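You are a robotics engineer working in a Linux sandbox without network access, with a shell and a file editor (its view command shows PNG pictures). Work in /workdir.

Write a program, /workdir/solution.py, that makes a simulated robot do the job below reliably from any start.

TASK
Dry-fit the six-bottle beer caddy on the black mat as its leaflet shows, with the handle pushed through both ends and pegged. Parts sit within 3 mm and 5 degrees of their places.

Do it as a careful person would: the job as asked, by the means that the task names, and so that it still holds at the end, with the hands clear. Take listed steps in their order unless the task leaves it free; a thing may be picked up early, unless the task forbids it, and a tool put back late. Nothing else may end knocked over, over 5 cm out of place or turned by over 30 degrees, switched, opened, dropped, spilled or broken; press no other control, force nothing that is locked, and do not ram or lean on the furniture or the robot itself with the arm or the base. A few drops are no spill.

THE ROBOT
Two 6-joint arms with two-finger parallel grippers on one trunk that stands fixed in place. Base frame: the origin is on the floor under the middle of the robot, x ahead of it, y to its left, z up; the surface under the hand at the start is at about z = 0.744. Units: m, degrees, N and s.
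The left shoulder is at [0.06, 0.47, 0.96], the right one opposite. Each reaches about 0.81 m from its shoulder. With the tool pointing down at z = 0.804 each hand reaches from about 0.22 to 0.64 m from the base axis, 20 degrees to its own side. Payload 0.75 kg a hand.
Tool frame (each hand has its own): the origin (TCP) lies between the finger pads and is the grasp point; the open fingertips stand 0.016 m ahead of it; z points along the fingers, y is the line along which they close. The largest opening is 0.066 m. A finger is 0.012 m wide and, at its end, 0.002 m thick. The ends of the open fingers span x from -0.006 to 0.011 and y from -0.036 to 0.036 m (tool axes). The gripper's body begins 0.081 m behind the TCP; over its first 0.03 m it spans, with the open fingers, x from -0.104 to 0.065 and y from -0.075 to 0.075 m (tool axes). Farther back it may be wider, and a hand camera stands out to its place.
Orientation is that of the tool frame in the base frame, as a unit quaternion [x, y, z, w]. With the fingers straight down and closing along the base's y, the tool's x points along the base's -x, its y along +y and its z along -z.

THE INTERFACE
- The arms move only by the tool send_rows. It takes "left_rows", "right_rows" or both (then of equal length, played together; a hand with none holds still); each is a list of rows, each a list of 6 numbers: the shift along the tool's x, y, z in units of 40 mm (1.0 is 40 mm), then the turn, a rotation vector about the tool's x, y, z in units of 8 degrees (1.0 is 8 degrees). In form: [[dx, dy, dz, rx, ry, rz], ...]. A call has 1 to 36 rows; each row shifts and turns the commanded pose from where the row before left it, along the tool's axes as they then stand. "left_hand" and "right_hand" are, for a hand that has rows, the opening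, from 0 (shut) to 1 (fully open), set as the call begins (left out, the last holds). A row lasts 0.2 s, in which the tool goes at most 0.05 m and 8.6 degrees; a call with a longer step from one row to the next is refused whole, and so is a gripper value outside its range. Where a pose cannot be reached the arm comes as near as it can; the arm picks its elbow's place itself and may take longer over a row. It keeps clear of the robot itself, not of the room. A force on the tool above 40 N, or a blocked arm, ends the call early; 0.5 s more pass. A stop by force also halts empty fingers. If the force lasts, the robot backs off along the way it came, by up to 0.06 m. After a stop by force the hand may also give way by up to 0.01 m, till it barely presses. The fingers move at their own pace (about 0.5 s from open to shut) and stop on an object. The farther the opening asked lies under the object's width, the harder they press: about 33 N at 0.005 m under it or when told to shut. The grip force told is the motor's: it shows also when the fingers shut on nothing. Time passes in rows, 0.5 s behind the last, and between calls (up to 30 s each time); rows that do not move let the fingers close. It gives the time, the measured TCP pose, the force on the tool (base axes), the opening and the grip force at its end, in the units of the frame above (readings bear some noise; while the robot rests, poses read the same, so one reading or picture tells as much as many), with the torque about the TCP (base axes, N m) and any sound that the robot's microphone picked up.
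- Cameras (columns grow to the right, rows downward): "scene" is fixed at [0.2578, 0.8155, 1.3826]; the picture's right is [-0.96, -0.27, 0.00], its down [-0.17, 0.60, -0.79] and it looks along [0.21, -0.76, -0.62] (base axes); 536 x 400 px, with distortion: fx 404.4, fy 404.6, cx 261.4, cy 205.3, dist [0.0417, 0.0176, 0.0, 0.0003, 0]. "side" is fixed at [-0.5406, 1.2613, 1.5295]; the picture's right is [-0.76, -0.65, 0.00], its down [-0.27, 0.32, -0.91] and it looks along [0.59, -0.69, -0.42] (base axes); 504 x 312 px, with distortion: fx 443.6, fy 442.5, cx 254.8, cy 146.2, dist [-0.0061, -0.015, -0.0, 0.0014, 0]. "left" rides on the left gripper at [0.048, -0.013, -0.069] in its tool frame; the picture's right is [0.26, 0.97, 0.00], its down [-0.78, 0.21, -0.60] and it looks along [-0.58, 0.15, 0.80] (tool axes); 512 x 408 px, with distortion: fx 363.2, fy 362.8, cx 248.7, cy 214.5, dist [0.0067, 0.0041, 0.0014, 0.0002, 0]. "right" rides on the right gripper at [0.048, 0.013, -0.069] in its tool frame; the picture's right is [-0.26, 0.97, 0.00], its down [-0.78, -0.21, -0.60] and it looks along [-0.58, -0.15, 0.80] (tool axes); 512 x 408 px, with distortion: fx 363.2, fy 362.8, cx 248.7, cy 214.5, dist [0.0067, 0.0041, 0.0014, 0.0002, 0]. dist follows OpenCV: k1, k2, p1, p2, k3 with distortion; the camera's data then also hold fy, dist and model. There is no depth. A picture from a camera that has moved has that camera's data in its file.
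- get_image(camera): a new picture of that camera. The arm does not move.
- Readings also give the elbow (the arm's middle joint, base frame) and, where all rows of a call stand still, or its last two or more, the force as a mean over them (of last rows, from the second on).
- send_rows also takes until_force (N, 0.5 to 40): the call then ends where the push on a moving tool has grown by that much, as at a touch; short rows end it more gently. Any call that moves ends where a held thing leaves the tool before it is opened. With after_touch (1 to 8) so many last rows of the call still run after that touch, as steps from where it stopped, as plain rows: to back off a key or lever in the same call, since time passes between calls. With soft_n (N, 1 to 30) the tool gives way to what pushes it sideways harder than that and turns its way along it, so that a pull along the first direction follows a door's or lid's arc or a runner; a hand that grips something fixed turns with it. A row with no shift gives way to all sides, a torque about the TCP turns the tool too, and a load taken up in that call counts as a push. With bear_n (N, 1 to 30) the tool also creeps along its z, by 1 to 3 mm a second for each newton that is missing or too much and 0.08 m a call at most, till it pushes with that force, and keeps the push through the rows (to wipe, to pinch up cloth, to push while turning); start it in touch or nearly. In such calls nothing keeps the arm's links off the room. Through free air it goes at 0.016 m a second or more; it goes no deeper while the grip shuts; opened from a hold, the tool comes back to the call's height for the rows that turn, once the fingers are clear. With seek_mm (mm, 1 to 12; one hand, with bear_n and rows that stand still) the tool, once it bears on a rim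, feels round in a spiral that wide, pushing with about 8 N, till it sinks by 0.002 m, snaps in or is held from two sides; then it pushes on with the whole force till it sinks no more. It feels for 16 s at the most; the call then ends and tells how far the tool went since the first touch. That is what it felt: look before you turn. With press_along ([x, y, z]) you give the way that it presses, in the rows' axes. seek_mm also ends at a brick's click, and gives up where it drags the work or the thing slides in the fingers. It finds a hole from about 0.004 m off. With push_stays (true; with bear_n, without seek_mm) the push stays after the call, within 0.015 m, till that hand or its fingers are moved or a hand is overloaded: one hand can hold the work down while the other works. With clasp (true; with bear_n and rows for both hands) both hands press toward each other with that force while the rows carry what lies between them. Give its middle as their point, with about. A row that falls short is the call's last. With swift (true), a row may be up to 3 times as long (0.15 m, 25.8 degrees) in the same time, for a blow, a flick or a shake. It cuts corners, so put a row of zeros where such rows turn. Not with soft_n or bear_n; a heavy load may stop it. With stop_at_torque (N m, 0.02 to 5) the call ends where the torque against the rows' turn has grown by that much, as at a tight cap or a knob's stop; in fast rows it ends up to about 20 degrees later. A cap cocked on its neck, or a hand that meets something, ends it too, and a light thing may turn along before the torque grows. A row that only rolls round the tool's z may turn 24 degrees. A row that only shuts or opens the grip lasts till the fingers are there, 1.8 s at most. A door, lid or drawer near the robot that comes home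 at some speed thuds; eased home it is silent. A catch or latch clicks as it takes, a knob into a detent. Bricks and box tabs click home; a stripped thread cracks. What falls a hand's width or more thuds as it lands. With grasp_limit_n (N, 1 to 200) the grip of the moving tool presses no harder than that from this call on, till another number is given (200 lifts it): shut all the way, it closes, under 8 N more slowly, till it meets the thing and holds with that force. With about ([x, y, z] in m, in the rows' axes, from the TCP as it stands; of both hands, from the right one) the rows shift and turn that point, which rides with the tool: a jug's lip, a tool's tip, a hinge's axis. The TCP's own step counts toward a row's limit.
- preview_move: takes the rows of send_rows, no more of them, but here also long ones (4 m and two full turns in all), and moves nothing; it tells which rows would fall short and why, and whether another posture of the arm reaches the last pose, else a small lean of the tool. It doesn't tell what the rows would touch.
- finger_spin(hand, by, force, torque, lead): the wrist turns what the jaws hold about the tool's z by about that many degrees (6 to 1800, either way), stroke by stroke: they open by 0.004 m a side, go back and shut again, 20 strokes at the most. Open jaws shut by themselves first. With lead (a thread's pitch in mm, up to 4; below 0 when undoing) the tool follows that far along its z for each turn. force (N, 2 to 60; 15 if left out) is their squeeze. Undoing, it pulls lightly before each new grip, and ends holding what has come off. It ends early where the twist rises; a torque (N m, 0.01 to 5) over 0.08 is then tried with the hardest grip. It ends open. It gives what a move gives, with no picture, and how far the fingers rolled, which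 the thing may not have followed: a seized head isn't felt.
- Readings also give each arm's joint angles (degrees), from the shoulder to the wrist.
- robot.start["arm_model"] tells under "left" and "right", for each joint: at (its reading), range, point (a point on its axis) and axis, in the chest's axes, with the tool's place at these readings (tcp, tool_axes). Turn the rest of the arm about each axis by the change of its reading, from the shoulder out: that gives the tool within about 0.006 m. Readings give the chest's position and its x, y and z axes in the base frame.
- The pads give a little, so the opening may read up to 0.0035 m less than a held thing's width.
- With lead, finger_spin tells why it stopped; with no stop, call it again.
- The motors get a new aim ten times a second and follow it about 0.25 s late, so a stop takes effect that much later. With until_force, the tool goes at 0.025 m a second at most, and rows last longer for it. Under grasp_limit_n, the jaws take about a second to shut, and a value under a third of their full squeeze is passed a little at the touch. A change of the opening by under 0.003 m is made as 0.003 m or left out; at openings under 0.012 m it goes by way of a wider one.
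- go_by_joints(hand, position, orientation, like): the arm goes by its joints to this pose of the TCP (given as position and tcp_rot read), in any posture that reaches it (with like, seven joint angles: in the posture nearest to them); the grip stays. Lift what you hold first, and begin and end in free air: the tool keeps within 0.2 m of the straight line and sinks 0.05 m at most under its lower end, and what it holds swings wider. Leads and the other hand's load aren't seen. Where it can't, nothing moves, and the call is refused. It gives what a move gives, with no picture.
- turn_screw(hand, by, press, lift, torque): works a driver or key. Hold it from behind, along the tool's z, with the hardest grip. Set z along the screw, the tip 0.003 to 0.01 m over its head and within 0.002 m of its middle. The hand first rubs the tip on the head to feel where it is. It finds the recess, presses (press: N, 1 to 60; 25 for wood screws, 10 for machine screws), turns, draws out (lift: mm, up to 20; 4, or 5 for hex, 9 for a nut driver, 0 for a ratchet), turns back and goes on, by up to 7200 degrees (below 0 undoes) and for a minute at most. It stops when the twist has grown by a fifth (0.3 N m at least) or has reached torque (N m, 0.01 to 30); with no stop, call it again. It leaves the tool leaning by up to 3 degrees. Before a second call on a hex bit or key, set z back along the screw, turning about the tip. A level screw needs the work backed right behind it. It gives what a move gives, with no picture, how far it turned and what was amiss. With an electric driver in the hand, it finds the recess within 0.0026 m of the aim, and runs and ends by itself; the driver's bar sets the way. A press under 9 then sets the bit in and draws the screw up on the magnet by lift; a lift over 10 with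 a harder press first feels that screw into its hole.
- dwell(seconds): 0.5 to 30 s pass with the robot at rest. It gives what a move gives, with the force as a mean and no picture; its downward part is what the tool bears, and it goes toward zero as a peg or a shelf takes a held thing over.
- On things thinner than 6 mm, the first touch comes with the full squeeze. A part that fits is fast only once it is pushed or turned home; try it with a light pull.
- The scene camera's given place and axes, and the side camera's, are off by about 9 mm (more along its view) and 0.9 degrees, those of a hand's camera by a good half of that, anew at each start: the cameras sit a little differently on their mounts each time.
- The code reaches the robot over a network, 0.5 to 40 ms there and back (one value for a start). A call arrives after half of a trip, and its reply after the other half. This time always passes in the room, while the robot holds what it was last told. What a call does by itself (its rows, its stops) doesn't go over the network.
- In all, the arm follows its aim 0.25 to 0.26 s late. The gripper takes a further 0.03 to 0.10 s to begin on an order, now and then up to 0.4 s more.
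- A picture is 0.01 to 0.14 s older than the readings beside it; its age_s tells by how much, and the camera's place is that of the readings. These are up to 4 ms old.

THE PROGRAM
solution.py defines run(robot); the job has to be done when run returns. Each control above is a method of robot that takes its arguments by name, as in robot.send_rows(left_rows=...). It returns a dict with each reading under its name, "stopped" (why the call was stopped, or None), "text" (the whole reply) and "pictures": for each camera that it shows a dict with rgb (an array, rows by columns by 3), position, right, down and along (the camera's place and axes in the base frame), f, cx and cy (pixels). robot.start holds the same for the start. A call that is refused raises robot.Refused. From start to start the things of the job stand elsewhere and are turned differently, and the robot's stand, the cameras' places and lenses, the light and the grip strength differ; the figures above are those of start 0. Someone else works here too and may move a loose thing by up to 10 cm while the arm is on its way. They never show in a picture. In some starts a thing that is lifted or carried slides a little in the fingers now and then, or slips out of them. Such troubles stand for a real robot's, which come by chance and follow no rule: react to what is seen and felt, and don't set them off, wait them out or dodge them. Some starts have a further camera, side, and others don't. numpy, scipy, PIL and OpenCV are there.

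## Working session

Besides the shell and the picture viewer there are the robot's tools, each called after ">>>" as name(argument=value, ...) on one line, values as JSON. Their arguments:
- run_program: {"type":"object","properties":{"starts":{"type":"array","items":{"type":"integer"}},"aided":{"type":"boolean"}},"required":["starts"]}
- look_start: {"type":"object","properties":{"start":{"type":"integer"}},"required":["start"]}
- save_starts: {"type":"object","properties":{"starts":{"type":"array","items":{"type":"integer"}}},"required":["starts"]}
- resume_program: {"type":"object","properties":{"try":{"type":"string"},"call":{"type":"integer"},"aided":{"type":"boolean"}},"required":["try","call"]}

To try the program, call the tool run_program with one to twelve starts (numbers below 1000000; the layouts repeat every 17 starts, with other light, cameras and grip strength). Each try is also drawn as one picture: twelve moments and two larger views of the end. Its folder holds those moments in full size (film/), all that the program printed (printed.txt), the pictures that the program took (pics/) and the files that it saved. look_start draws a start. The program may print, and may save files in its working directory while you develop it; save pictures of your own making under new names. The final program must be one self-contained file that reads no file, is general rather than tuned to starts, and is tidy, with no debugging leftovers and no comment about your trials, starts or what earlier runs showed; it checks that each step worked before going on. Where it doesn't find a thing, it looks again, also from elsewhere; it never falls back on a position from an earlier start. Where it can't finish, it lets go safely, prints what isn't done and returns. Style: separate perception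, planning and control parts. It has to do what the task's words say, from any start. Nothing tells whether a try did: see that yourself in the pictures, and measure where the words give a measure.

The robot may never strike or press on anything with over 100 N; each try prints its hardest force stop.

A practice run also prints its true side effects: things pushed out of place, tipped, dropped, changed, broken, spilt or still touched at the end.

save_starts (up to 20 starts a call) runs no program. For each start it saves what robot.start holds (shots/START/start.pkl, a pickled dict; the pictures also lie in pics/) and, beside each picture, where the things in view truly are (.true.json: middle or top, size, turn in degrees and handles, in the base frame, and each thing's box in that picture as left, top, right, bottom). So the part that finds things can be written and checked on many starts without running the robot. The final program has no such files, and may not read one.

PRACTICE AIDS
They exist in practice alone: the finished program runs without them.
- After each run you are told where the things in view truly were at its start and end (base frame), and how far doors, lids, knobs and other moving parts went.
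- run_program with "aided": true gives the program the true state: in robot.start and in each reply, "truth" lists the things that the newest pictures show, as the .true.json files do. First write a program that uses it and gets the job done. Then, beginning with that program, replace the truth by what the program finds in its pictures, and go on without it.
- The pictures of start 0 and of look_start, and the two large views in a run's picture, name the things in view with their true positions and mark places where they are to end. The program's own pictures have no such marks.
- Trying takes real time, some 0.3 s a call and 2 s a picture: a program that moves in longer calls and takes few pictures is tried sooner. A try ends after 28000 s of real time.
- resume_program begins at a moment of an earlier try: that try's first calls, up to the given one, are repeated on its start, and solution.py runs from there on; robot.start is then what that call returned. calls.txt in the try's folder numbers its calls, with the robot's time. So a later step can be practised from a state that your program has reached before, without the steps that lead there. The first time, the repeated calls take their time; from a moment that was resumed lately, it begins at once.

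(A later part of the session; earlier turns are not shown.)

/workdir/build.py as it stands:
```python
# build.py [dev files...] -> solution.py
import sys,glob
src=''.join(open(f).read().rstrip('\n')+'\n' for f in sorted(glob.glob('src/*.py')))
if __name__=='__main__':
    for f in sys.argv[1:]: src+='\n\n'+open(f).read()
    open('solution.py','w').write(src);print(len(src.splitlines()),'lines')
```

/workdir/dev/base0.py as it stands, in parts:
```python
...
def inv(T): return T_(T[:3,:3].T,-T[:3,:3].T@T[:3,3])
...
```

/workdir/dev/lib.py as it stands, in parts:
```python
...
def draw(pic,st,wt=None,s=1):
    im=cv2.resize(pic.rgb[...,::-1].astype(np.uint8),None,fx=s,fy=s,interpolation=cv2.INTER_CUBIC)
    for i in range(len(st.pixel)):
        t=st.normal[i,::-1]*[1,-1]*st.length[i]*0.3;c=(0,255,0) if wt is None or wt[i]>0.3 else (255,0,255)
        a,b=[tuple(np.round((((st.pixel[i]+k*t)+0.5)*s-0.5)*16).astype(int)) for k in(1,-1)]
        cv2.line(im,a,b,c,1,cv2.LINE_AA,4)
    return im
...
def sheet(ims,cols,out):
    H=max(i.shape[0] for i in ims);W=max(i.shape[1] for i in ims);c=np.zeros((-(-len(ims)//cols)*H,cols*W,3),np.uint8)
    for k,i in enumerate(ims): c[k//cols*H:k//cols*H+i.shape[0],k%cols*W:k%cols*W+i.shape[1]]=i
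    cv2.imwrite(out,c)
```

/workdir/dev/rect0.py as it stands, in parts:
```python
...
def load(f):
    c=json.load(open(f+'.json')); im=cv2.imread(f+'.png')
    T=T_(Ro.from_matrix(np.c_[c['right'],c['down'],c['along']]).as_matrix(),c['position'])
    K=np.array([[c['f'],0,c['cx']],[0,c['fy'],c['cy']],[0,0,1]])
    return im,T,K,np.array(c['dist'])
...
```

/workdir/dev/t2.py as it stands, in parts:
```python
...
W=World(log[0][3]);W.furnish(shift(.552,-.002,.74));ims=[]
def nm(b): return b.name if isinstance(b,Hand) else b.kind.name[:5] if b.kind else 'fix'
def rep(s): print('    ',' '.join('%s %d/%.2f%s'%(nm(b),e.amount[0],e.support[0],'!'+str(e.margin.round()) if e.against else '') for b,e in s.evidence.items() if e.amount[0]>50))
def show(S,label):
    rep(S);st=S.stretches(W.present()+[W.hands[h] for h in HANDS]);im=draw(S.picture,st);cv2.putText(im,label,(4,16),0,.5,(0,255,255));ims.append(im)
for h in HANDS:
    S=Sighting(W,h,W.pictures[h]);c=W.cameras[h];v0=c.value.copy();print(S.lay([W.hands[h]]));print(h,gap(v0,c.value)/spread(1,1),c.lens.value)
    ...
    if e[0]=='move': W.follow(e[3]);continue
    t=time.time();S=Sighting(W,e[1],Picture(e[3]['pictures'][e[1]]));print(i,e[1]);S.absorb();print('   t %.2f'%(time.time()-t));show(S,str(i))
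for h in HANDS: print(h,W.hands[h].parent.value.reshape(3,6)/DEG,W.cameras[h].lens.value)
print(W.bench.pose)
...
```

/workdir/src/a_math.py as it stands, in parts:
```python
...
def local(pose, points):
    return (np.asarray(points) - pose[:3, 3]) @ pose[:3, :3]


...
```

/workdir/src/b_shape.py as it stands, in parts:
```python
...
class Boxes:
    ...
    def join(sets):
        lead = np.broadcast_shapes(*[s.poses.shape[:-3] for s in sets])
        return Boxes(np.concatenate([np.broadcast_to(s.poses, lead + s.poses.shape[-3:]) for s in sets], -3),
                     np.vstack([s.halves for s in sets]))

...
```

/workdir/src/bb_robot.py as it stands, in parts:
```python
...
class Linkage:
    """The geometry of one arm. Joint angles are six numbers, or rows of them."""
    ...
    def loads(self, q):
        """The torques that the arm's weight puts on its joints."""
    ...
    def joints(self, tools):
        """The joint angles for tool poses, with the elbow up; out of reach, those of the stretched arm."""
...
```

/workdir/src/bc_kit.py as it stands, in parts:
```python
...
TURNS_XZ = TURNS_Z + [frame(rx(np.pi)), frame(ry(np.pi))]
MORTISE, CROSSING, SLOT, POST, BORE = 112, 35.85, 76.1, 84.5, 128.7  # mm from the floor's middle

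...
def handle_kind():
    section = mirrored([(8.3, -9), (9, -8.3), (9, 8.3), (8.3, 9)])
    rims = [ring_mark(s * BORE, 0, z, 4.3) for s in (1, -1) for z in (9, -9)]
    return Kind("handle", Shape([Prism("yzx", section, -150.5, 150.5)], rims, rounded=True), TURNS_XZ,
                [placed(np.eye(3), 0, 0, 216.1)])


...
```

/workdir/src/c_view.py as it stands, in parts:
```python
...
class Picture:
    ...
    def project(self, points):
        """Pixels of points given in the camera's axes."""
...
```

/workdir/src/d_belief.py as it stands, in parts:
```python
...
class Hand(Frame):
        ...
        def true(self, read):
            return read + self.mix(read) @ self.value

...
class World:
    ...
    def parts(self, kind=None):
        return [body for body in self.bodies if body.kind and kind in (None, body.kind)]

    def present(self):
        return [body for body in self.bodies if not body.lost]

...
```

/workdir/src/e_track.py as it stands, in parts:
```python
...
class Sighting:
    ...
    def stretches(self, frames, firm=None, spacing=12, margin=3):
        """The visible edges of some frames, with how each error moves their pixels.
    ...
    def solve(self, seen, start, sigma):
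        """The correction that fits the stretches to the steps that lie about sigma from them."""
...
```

View /workdir/v/a.png

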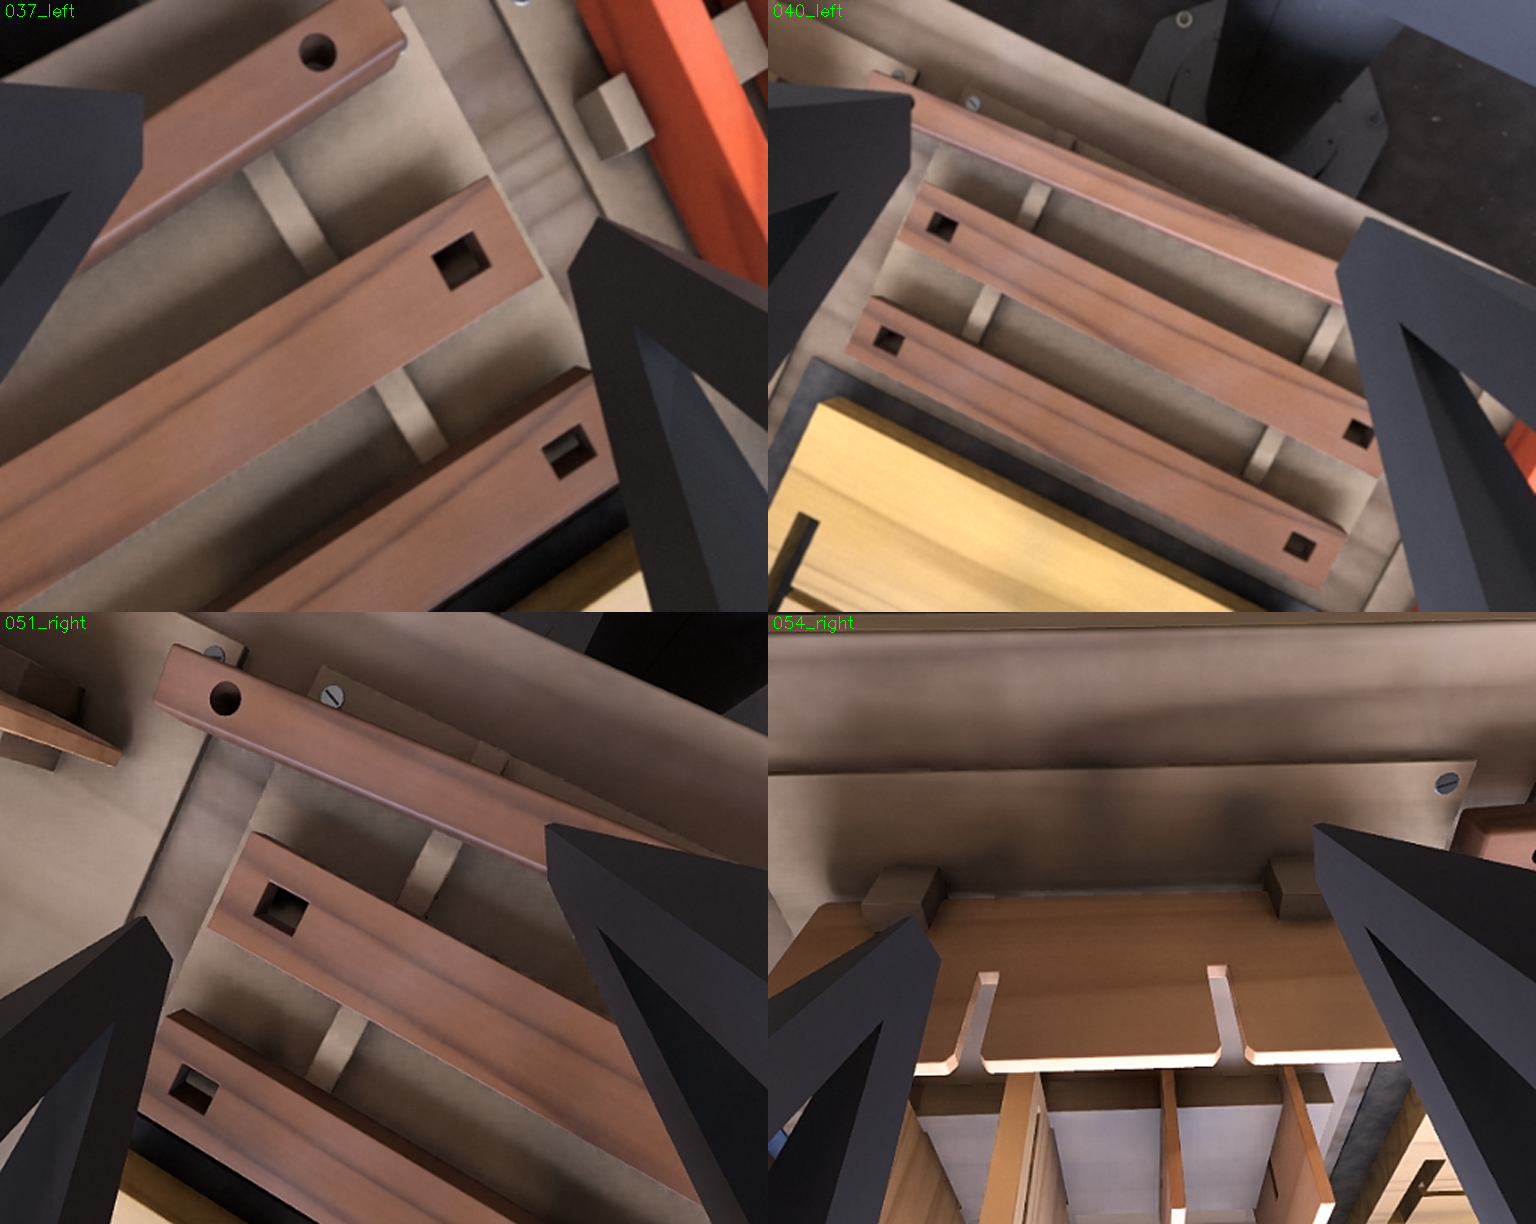

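```bash
cd /workdir && cat > dev/t3.py <<'E'
s=open('dev/t2.py').read().replace("print('    ',","0 and print('    ',").replace("print('   t","0 and print('   t").replace("print(i,e[1]);","").split("for h in HANDS: print(h,W.hands")[0]
s=s.replace("def show(S,label):","KEEP={}\ndef show(S,label):\n    KEEP[label]=(S.picture,inv(W.bench.pose)@S.eye)")
exec(s)
H=W.parts(HANDLE)[0];ims=[]
# rectified views on the handle's top plane (z=30mm), around both ends
for k in ('27','29','37','39'):
    pic,eye=KEEP[k]
    for y0 in (100,-190):
        ys,xs=np.meshgrid(y0+np.arange(0,50,.125),np.arange(-290,-225,.125))
        P=np.dstack([xs,ys,xs*0+30])*MM;px=pic.project(local(eye,P)).astype(np.float32)
        im=cv2.remap(pic.rgb[...,::-1].astype(np.uint8),px,None,cv2.INTER_CUBIC)
        for v in range(0,400,40): im[:,v:v+1]=im[:,v:v+1]//2+(0,100,0)
        for v in range(0,520,40): im[v:v+1]=im[v:v+1]//2+(0,100,0)
        cv2.putText(im,f'{k} y0={y0}',(4,16),0,.6,(0,255,255));ims.append(im)
sheet(ims,4,'v/a.png');print(H.value)
E
python3 dev/t3.py | tail -5
```

```text
right
[[-0.065 -0.998  0.002 -0.256]
 [ 0.998 -0.065  0.003 -0.02 ]
 [-0.003  0.002  1.     0.021]
 [ 0.     0.     0.     1.   ]]
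```

View /workdir/v/a.png

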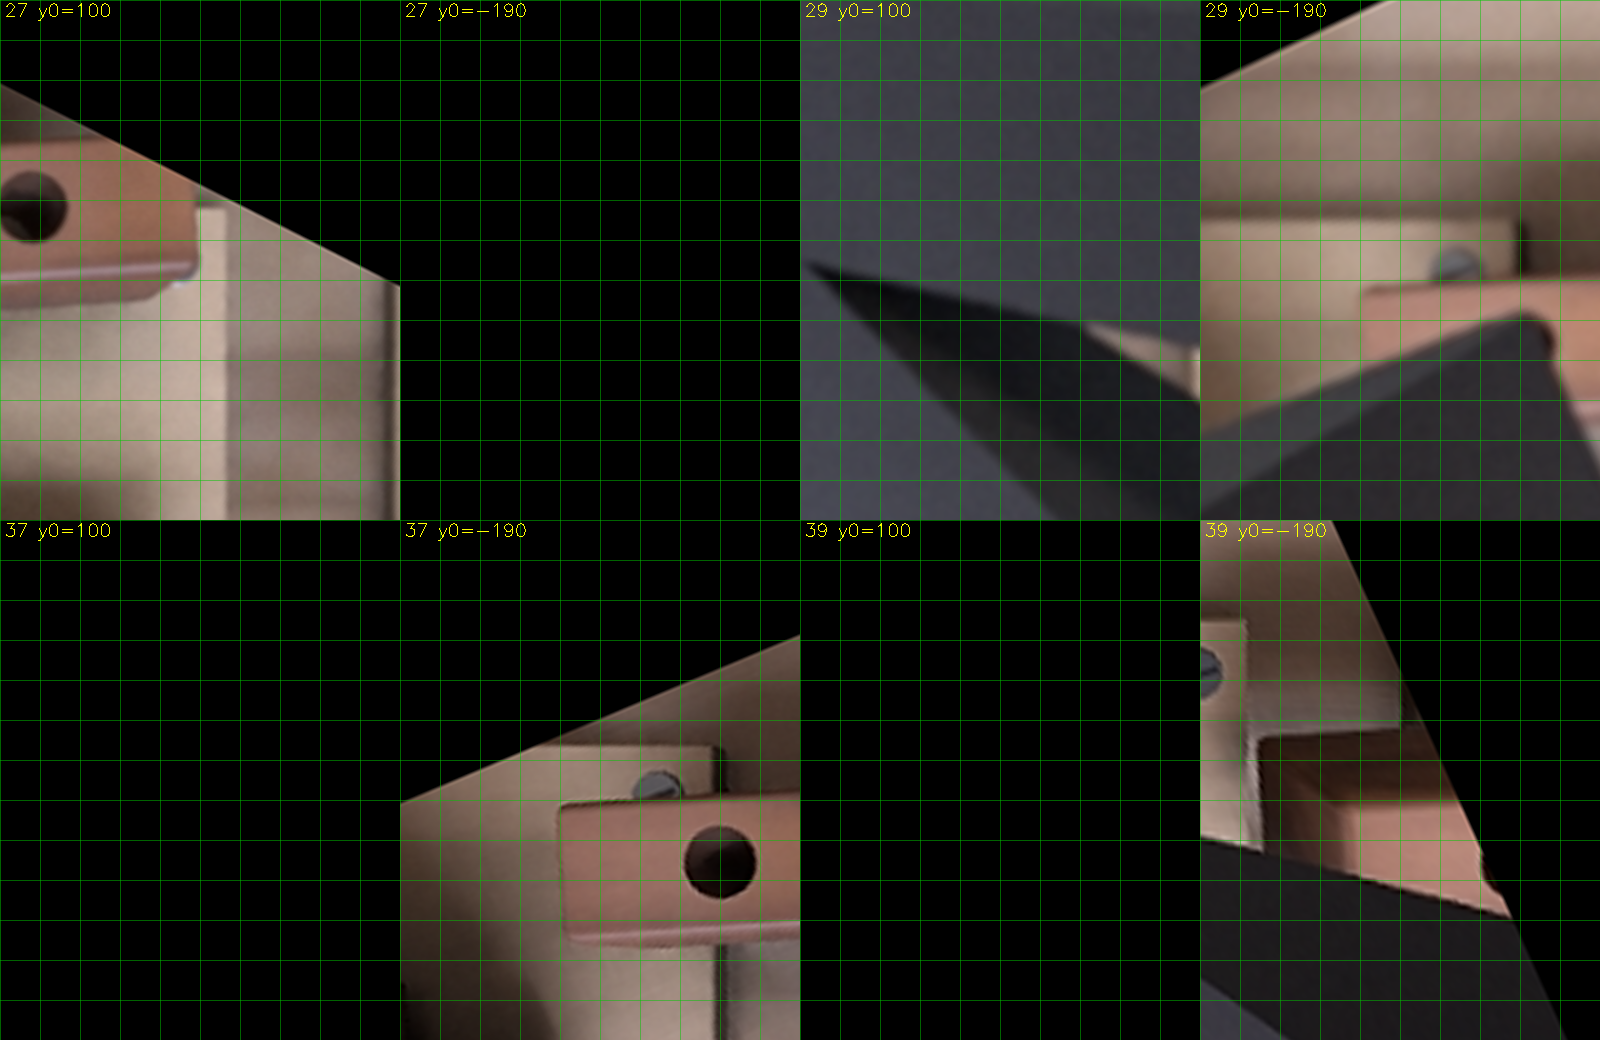

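```bash
cd /workdir && sed -i 's/76.1, 84.5, 128.7/76.1, 84.5, 127.2/; s/ring_mark(s \* BORE, 0, z, 4.3)/ring_mark(s * BORE, 0, z, 4.5)/; s/section, -150.5, 150.5/section, -147.3, 147.3/' src/bc_kit.py && python3 dev/t2.py | grep -o "handl.*" | tr '\n' ';'
python3 - <<'E'
import json,glob
for s in range(17):
    T={}
    for f in glob.glob(f'/workdir/shots/{s}/pics/*.true.json'):
        for t in json.load(open(f))['things']: T[(t['name'],tuple(t['centre']))]=t
    dy={11:-.1,14:.1}.get(s,0);out=[]
    for (n,c),t in T.items():
        c=(round(c[0],3),round(c[1]-dy,3),c[2])
        if n=='handle peg' or ('slat' in n and (abs(c[0]-.419)>.002 or abs(t['yaw'])>1 or t['tilt']>1)) or ('rail' in n and (abs(abs(t['yaw'])-90)>.5 or abs(c[1]+.002)>.002)) or ('floor' in n and (abs(abs(t['yaw'])-90)>.5 or abs(c[1]+.002)>.002)): out.append(f"{n[-4:]}{c} y{t['yaw']:.0f} t{t['tilt']}")
    print(s,len(T),'; '.join(out))
E
```

```text
handl 240/0.45;handl 544/0.47;handl 664/0.02![-151.   -0. -147.   -3.];handl 777/0.47;handl 111/0.50;handl 95/0.49;handl 50/0.31;handl 56/0.05![-11.  -0.  -3.  -8.];handl 50/0.38;handl 129/0.34;handl 138/0.57;handl [-255.622  -23.02    21.09 ] 93.7364709014183 [0.243 0.396 0.163 0.177 0.068 0.045];0 16  peg(0.581, 0.373, 0.77) y-92 t0; slat(0.413, 0.436, 0.753) y-4 t0;  peg(0.586, 0.175, 0.77) y101 t0
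1 16 rail(0.354, -0.009, 0.757) y-90 t0;  peg(0.552, 0.271, 0.77) y124 t0; slat(0.647, 0.291, 0.753) y-90 t0;  peg(0.576, 0.362, 0.77) y-61 t0
2 16  peg(0.466, 0.426, 0.766) y120 t0; rail(0.413, -0.002, 0.757) y-88 t0;  peg(0.676, 0.163, 0.766) y-28 t0
3 16 loor(0.545, 0.001, 0.751) y-89 t0; slat(0.421, 0.227, 0.763) y0 t0;  peg(0.658, 0.246, 0.766) y27 t0;  peg(0.657, 0.293, 0.766) y-161 t0
4 16  peg(0.567, 0.271, 0.772) y-176 t3;  peg(0.59, 0.177, 0.77) y119 t0
5 16 loor(0.551, 0.001, 0.751) y-87 t0; slat(0.643, 0.366, 0.753) y-91 t0;  peg(0.569, 0.306, 0.77) y-54 t0;  peg(0.545, 0.386, 0.77) y-36 t0
6 16 slat(0.4, 0.437, 0.753) y172 t0;  peg(0.627, 0.246, 0.766) y103 t0;  peg(0.567, 0.216, 0.772) y-151 t2
7 16  peg(0.588, 0.36, 0.77) y-61 t0;  peg(0.635, 0.262, 0.766) y-172 t0
8 16  peg(0.465, 0.165, 0.765) y-91 t28; rail(0.41, -0.004, 0.757) y-91 t0;  peg(0.594, 0.372, 0.77) y114 t0
9 16  peg(0.584, 0.298, 0.772) y129 t3; slat(0.481, 0.159, 0.754) y180 t24;  peg(0.265, 0.201, 0.766) y-52 t0
10 16  peg(0.522, 0.423, 0.766) y19 t0; rail(0.406, 0.002, 0.757) y-85 t0;  peg(0.639, 0.206, 0.766) y-126 t0
11 16  peg(0.6, 0.3, 0.77) y-99 t0; rail(0.409, -0.002, 0.757) y-93 t0;  peg(0.477, 0.165, 0.765) y-130 t28
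12 16 loor(0.546, -0.005, 0.751) y-93 t0; slat(0.381, 0.438, 0.753) y171 t0;  peg(0.544, 0.305, 0.77) y56 t0; rail(0.403, 0.003, 0.757) y-90 t0;  peg(0.661, 0.193, 0.766) y89 t0
13 16 loor(0.547, -0.004, 0.751) y-94 t0; slat(0.539, 0.438, 0.748) y-17 t93; slat(0.417, 0.227, 0.763) y0 t0;  peg(0.58, 0.33, 0.77) y-52 t0; rail(0.402, 0.003, 0.757) y-88 t0;  peg(0.59, 0.212, 0.772) y-90 t0
14 16 slat(0.48, 0.447, 0.748) y-155 t92;  peg(0.408, 0.154, 0.766) y-37 t0;  peg(0.331, 0.427, 0.766) y52 t0
15 16 slat(0.475, 0.446, 0.748) y17 t93;  peg(0.34, 0.15, 0.766) y-91 t0;  peg(0.665, 0.269, 0.766) y9 t0
16 16  peg(0.571, 0.341, 0.77) y0 t0;  peg(0.653, 0.21, 0.766) y96 t0
```

```bash
cd /workdir && cat > dev/t3.py <<'E'
s=open('dev/t2.py').read().replace("print('    ',","0 and print('    ',").replace("print('   t","0 and print('   t").replace("print(i,e[1]);","").split("for h in HANDS: print(h,W.hands")[0]
s=s.replace("def show(S,label):","KEEP=[]\ndef show(S,label):\n    if label in('27','29','37','55'): KEEP.append(draw(S.picture,S.stretches(W.present()),s=2)[:500]);print(W.parts(HANDLE)[0].value[:3].round(4))")
exec(s)
sheet(KEEP,2,'v/a.png')
E
python3 dev/t3.py | tail -12
```

```text
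[[-0.065 -0.998  0.002 -0.256]
 [ 0.998 -0.065 -0.001 -0.023]
 [ 0.001  0.002  1.     0.021]]
[[-0.065 -0.998  0.002 -0.256]
 [ 0.998 -0.065 -0.001 -0.023]
 [ 0.001  0.002  1.     0.021]]
[[-0.065 -0.998  0.002 -0.256]
 [ 0.998 -0.065 -0.001 -0.023]
 [ 0.001  0.002  1.     0.021]]
[[-0.065 -0.998  0.002 -0.256]
 [ 0.998 -0.065 -0.001 -0.023]
 [ 0.001  0.002  1.     0.021]]
```

View /workdir/v/a.png

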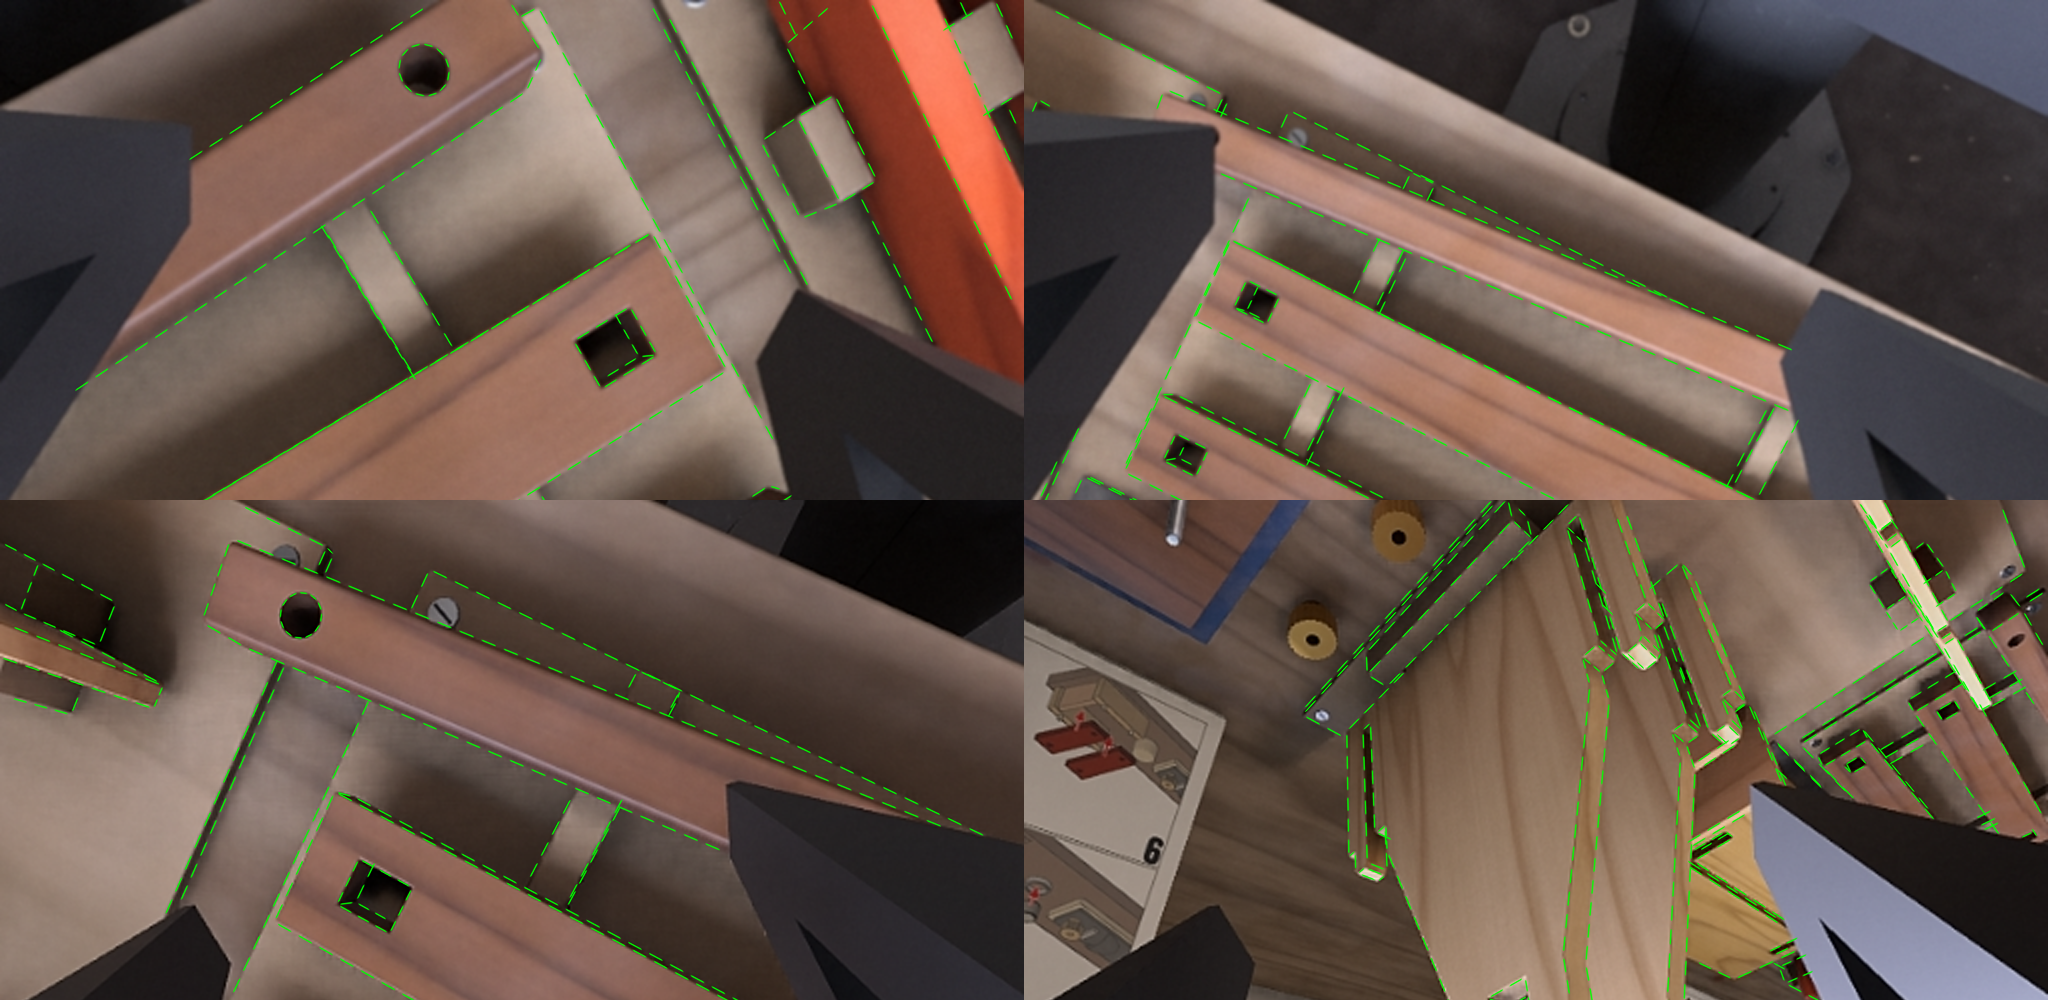

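```bash
cd /workdir && cat > dev/t4.py <<'E'
exec(open('dev/lib.py').read())
np.set_printoptions(precision=2)
log=pickle.load(open('runs/004_start4/log.pkl','rb'))
for h in HANDS:
    L=Linkage(h);prev=np.delete(log[0][3][h+'_joint angles'],2)*DEG;X=[];lastc=None
    for k,e in enumerate(log[1:]):
        if e[0]!='move' or e[1]!=h: continue
        q=np.delete(e[3][h+'_joint angles'],2)*DEG;c=L.joints(e[2])
        if np.abs(c-q).max()<4*DEG:
            X.append((c-q,q-prev,L.loads(q)));print(h,(q/DEG).round(0),'lead',(c-q)/DEG,'dir',np.sign(q-prev).astype(int),'tau',L.loads(q),'F',e[3][h+'_contact_force'])
        prev=q
    lead,d,tau=map(np.array,zip(*X))
    for j in range(6):
        A=np.c_[np.sign(d[:,j]),tau[:,j],np.ones(len(d))];m=np.abs(d[:,j])>3*DEG
        x=np.linalg.solve(A[m].T@A[m]+np.diag([0,.01,.01]),A[m].T@lead[m,j]/DEG);print(j,'f,k,b',x,'res',(lead[m,j]/DEG-A[m]@x).std().round(2))
E
python3 dev/t4.py
```

```text
left [41. 51. 33. 20. 92. 37.] lead [ 0.02 -0.26  1.02  0.03 -1.25 -0.41] dir [-1  1 -1  1 -1 -1] tau [ 0.   10.05  4.27 -0.23  0.14  0.03] F [-19.6, 16.5, -3.4]
left [ 50.  57.  38. -30.  81. -67.] lead [ 0.04 -0.09  0.77 -0.31 -0.54  0.06] dir [ 1  1  1 -1 -1 -1] tau [ 0.   10.35  4.24  0.33  0.08 -0.02] F [-1.6, 1.4, 2.9]
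left [29. 62. 40. 28. 79. 22.] lead [-0.36 -0.6   1.8   0.18 -1.07 -0.56] dir [-1  1  1  1 -1  1] tau [ 0.   10.46  4.15 -0.33  0.05  0.04] F [-11.8, 4.9, 2.8]
left [25. 59. 35. 35. 64. 12.] lead [-0.1  -2.94  2.4   0.17 -1.74 -1.11] dir [-1 -1 -1  1 -1 -1] tau [ 0.   10.73  4.55 -0.39  0.32  0.06] F [2.5, -1.3, -5.9]
left [ 42.  68.  34. -65.  44. -38.] lead [ 0.04 -0.38  1.43 -1.4  -0.52  1.02] dir [ 1  1 -1 -1 -1 -1] tau [ 0.   11.1   4.62  0.44  0.15 -0.08] F [3.9, -4.4, 2.8]
left [ 35.  67.  32. -39.  58. -36.] lead [-0.24 -2.54  1.96 -1.09 -1.26  1.16] dir [-1 -1 -1  1  1  1] tau [ 0.   10.98  4.53  0.37  0.29 -0.07] F [-2.8, 2.0, -6.3]
left [19. 63. 31. 61. 51. 12.] lead [-0.2  -3.43  3.31  1.13 -0.98 -1.84] dir [-1 -1 -1  1 -1  1] tau [ 0.   11.03  4.72 -0.51  0.25  0.09] F [16.8, -4.9, -5.1]
left [ 21.  54.  31.   0.  63. -13.] lead [ 0.26 -2.68  1.94 -0.72 -1.27 -0.11] dir [ 1 -1 -1 -1  1 -1] tau [ 0.   10.59  4.66 -0.03  0.53 -0.01] F [17.1, -5.9, -2.1]
left [ 28.  62.  34.   2. 101.   3.] lead [-0.03 -0.67  1.62 -0.22 -1.18  0.08] dir [1 1 1 1 1 1] tau [ 0.   10.27  3.96 -0.02 -0.16  0.  ] F [-18.6, 8.6, 0.7]
left [ 21.  44.  75.   8.  64. -76.] lead [-0.28 -1.49  0.84 -0.34 -0.54 -0.24] dir [-1 -1  1  1 -1 -1] tau [ 0.    8.98  3.66 -0.18 -0.01  0.01] F [18.2, -8.0, -5.0]
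left [34. 62. 39. -1. 89. 72.] lead [ 0.09 -0.58  1.42 -0.66 -0.86  0.55] dir [ 1  1 -1 -1  1  1] tau [ 0.   10.26  3.96  0.1  -0.12 -0.02] F [-22.2, 15.6, 2.0]
left [45. 36. 88.  1. 88.  8.] lead [ 0.04 -1.08  1.13 -0.02 -0.51 -0.06] dir [ 1 -1  1  1 -1 -1] tau [ 0.    7.8   3.08 -0.   -0.36 -0.01] F [9.1, -9.6, -5.8]
left [ 53.  64.  33.   4. 119.   9.] lead [ 0.11 -0.01  0.65  0.26 -0.68  0.14] dir [ 1  1 -1  1  1  1] tau [ 0.   10.09  3.72 -0.04 -0.4  -0.  ] F [-16.7, 21.7, 0.8]
left [ 49.  49.  38.  32. 100.  62.] lead [-0.32 -2.25  2.23  0.21 -1.2  -0.58] dir [-1 -1  1  1 -1  1] tau [ 0.    9.77  4.07 -0.37 -0.06  0.01] F [8.1, -9.5, -3.3]
left [ 54.  53.  40.   6.  45. -56.] lead [ 0.03 -0.03  0.85  0.18 -0.9  -0.53] dir [ 1  1  1 -1 -1 -1] tau [ 0.   10.63  4.74 -0.14  0.59 -0.05] F [-13.2, 18.7, -0.9]
left [ 59.  67.  38. -31.  34. -44.] lead [ 0.3   0.01  0.74 -1.29 -0.76  1.6 ] dir [ 1  1 -1 -1 -1  1] tau [ 0.   11.08  4.64  0.15  0.51 -0.07] F [-7.5, 12.7, 5.5]
left [ 35.  21.  73.   1. 108.   2.] lead [-0.31 -1.42  0.9  -0.32 -0.03  0.04] dir [-1 -1  1  1  1  1] tau [ 0.    7.32  3.91 -0.01 -0.23  0.  ] F [13.4, -10.5, 1.8]
0 f,k,b [ 0.15  0.   -0.07] res 0.11
1 f,k,b [ 1.22 -0.48  3.6 ] res 0.32
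2 f,k,b [ 0.04  0.67 -1.34] res 0.52
3 f,k,b [ 0.01 -1.93 -0.41] res 0.35
4 f,k,b [-0.04 -0.63 -0.84] res 0.39
5 f,k,b [  0.13 -12.04  -0.14] res 0.39
right [ 20. -29. 110.   0.  99.  20.] lead [ 0.12  0.07  0.12 -0.3   0.21  0.22] dir [-1 -1  1  1  1 -1] tau [0.   2.02 4.19 0.03 0.1  0.  ] F [6.7, 2.4, 5.1]
right [ 52.  62.  36.   6. 116.  14.] lead [ 0.06 -0.12  0.9   0.32 -0.74 -0.05] dir [ 1  1 -1  1  1 -1] tau [ 0.   10.03  3.72 -0.07 -0.38 -0.  ] F [-2.9, -4.5, 2.2]
right [ 40.  -2. 134.   2.  46.  26.] lead [-0.2  -0.61  0.4  -0.22 -0.12  0.27] dir [-1 -1  1 -1 -1  1] tau [0.   4.13 3.18 0.02 0.11 0.  ] F [6.7, 6.4, -3.7]
right [ 61.  10. 144. -61.  36.  90.] lead [ 0.14  0.88  0.42 -0.73 -0.07  0.64] dir [ 1  1  1 -1 -1  1] tau [ 0.    4.25  2.04  0.21 -0.29 -0.03] F [0.2, 1.5, 4.1]
right [ 15. -23. 128.   3.  63.  -4.] lead [ 0.15 -0.4  -0.42 -0.55  0.02  0.49] dir [-1 -1 -1  1  1 -1] tau [ 0.    2.82  4.3  -0.04  0.28  0.  ] F [2.3, 1.2, -5.9]
right [-30. -11. 117.  23.  75. -90.] lead [ 0.35 -0.24 -0.74 -0.74  0.    0.54] dir [-1  1 -1  1  1 -1] tau [ 0.    3.85  4.   -0.39 -0.03  0.  ] F [-6.5, 4.6, -4.5]
right [ -33.   43.   67.   34.  103. -126.] lead [-0.04 -0.02 -1.39 -0.42  0.4   0.23] dir [-1  1 -1  1  1 -1] tau [ 0.    8.75  3.46 -0.48 -0.46  0.01] F [-14.1, 9.2, 0.8]
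right [ -22.   37.   92.   37.   89. -134.] lead [ 0.11 -1.58  0.11 -0.38 -0.35  0.43] dir [ 1 -1  1  1 -1 -1] tau [ 0.    7.62  2.81 -0.43 -0.55  0.01] F [11.8, -5.1, -6.0]
right [ -19.   37.   95.   32.   75. -129.] lead [ 0.16 -0.8   0.55 -0.8  -0.43  0.78] dir [ 1 -1  1 -1 -1  1] tau [ 0.    7.58  2.77 -0.37 -0.45  0.01] F [3.8, -2.4, 2.1]
right [ -19.   33.   73.   39.  101. -114.] lead [-0.22 -1.62 -0.78 -0.42  0.47  0.28] dir [-1 -1 -1  1  1  1] tau [ 0.    8.18  3.64 -0.56 -0.37  0.01] F [1.3, 0.2, -7.6]
right [-23.  -5. 101.  25.  84. -84.] lead [ 0.54 -1.1  -0.14 -1.29 -0.31  1.26] dir [-1 -1  1 -1 -1  1] tau [ 0.    4.71  4.14 -0.44 -0.    0.01] F [10.6, -4.6, 3.4]
right [ 13.  17.  57.   6. 123.   0.] lead [ 0.42  0.53 -0.7  -0.62  0.08  0.52] dir [ 1  1 -1 -1  1  1] tau [ 0.    6.88  3.85 -0.07 -0.14  0.01] F [-13.9, -3.8, -9.2]
0 f,k,b [-0.01  0.    0.19] res 0.21
1 f,k,b [ 0.69 -0.17  0.63] res 0.37
2 f,k,b [ 0.34 -0.13  0.33] res 0.52
3 f,k,b [ 0.26  0.83 -0.37] res 0.29
4 f,k,b [ 0.15  0.13 -0.07] res 0.29
5 f,k,b [0.16 0.14 0.47] res 0.28
```

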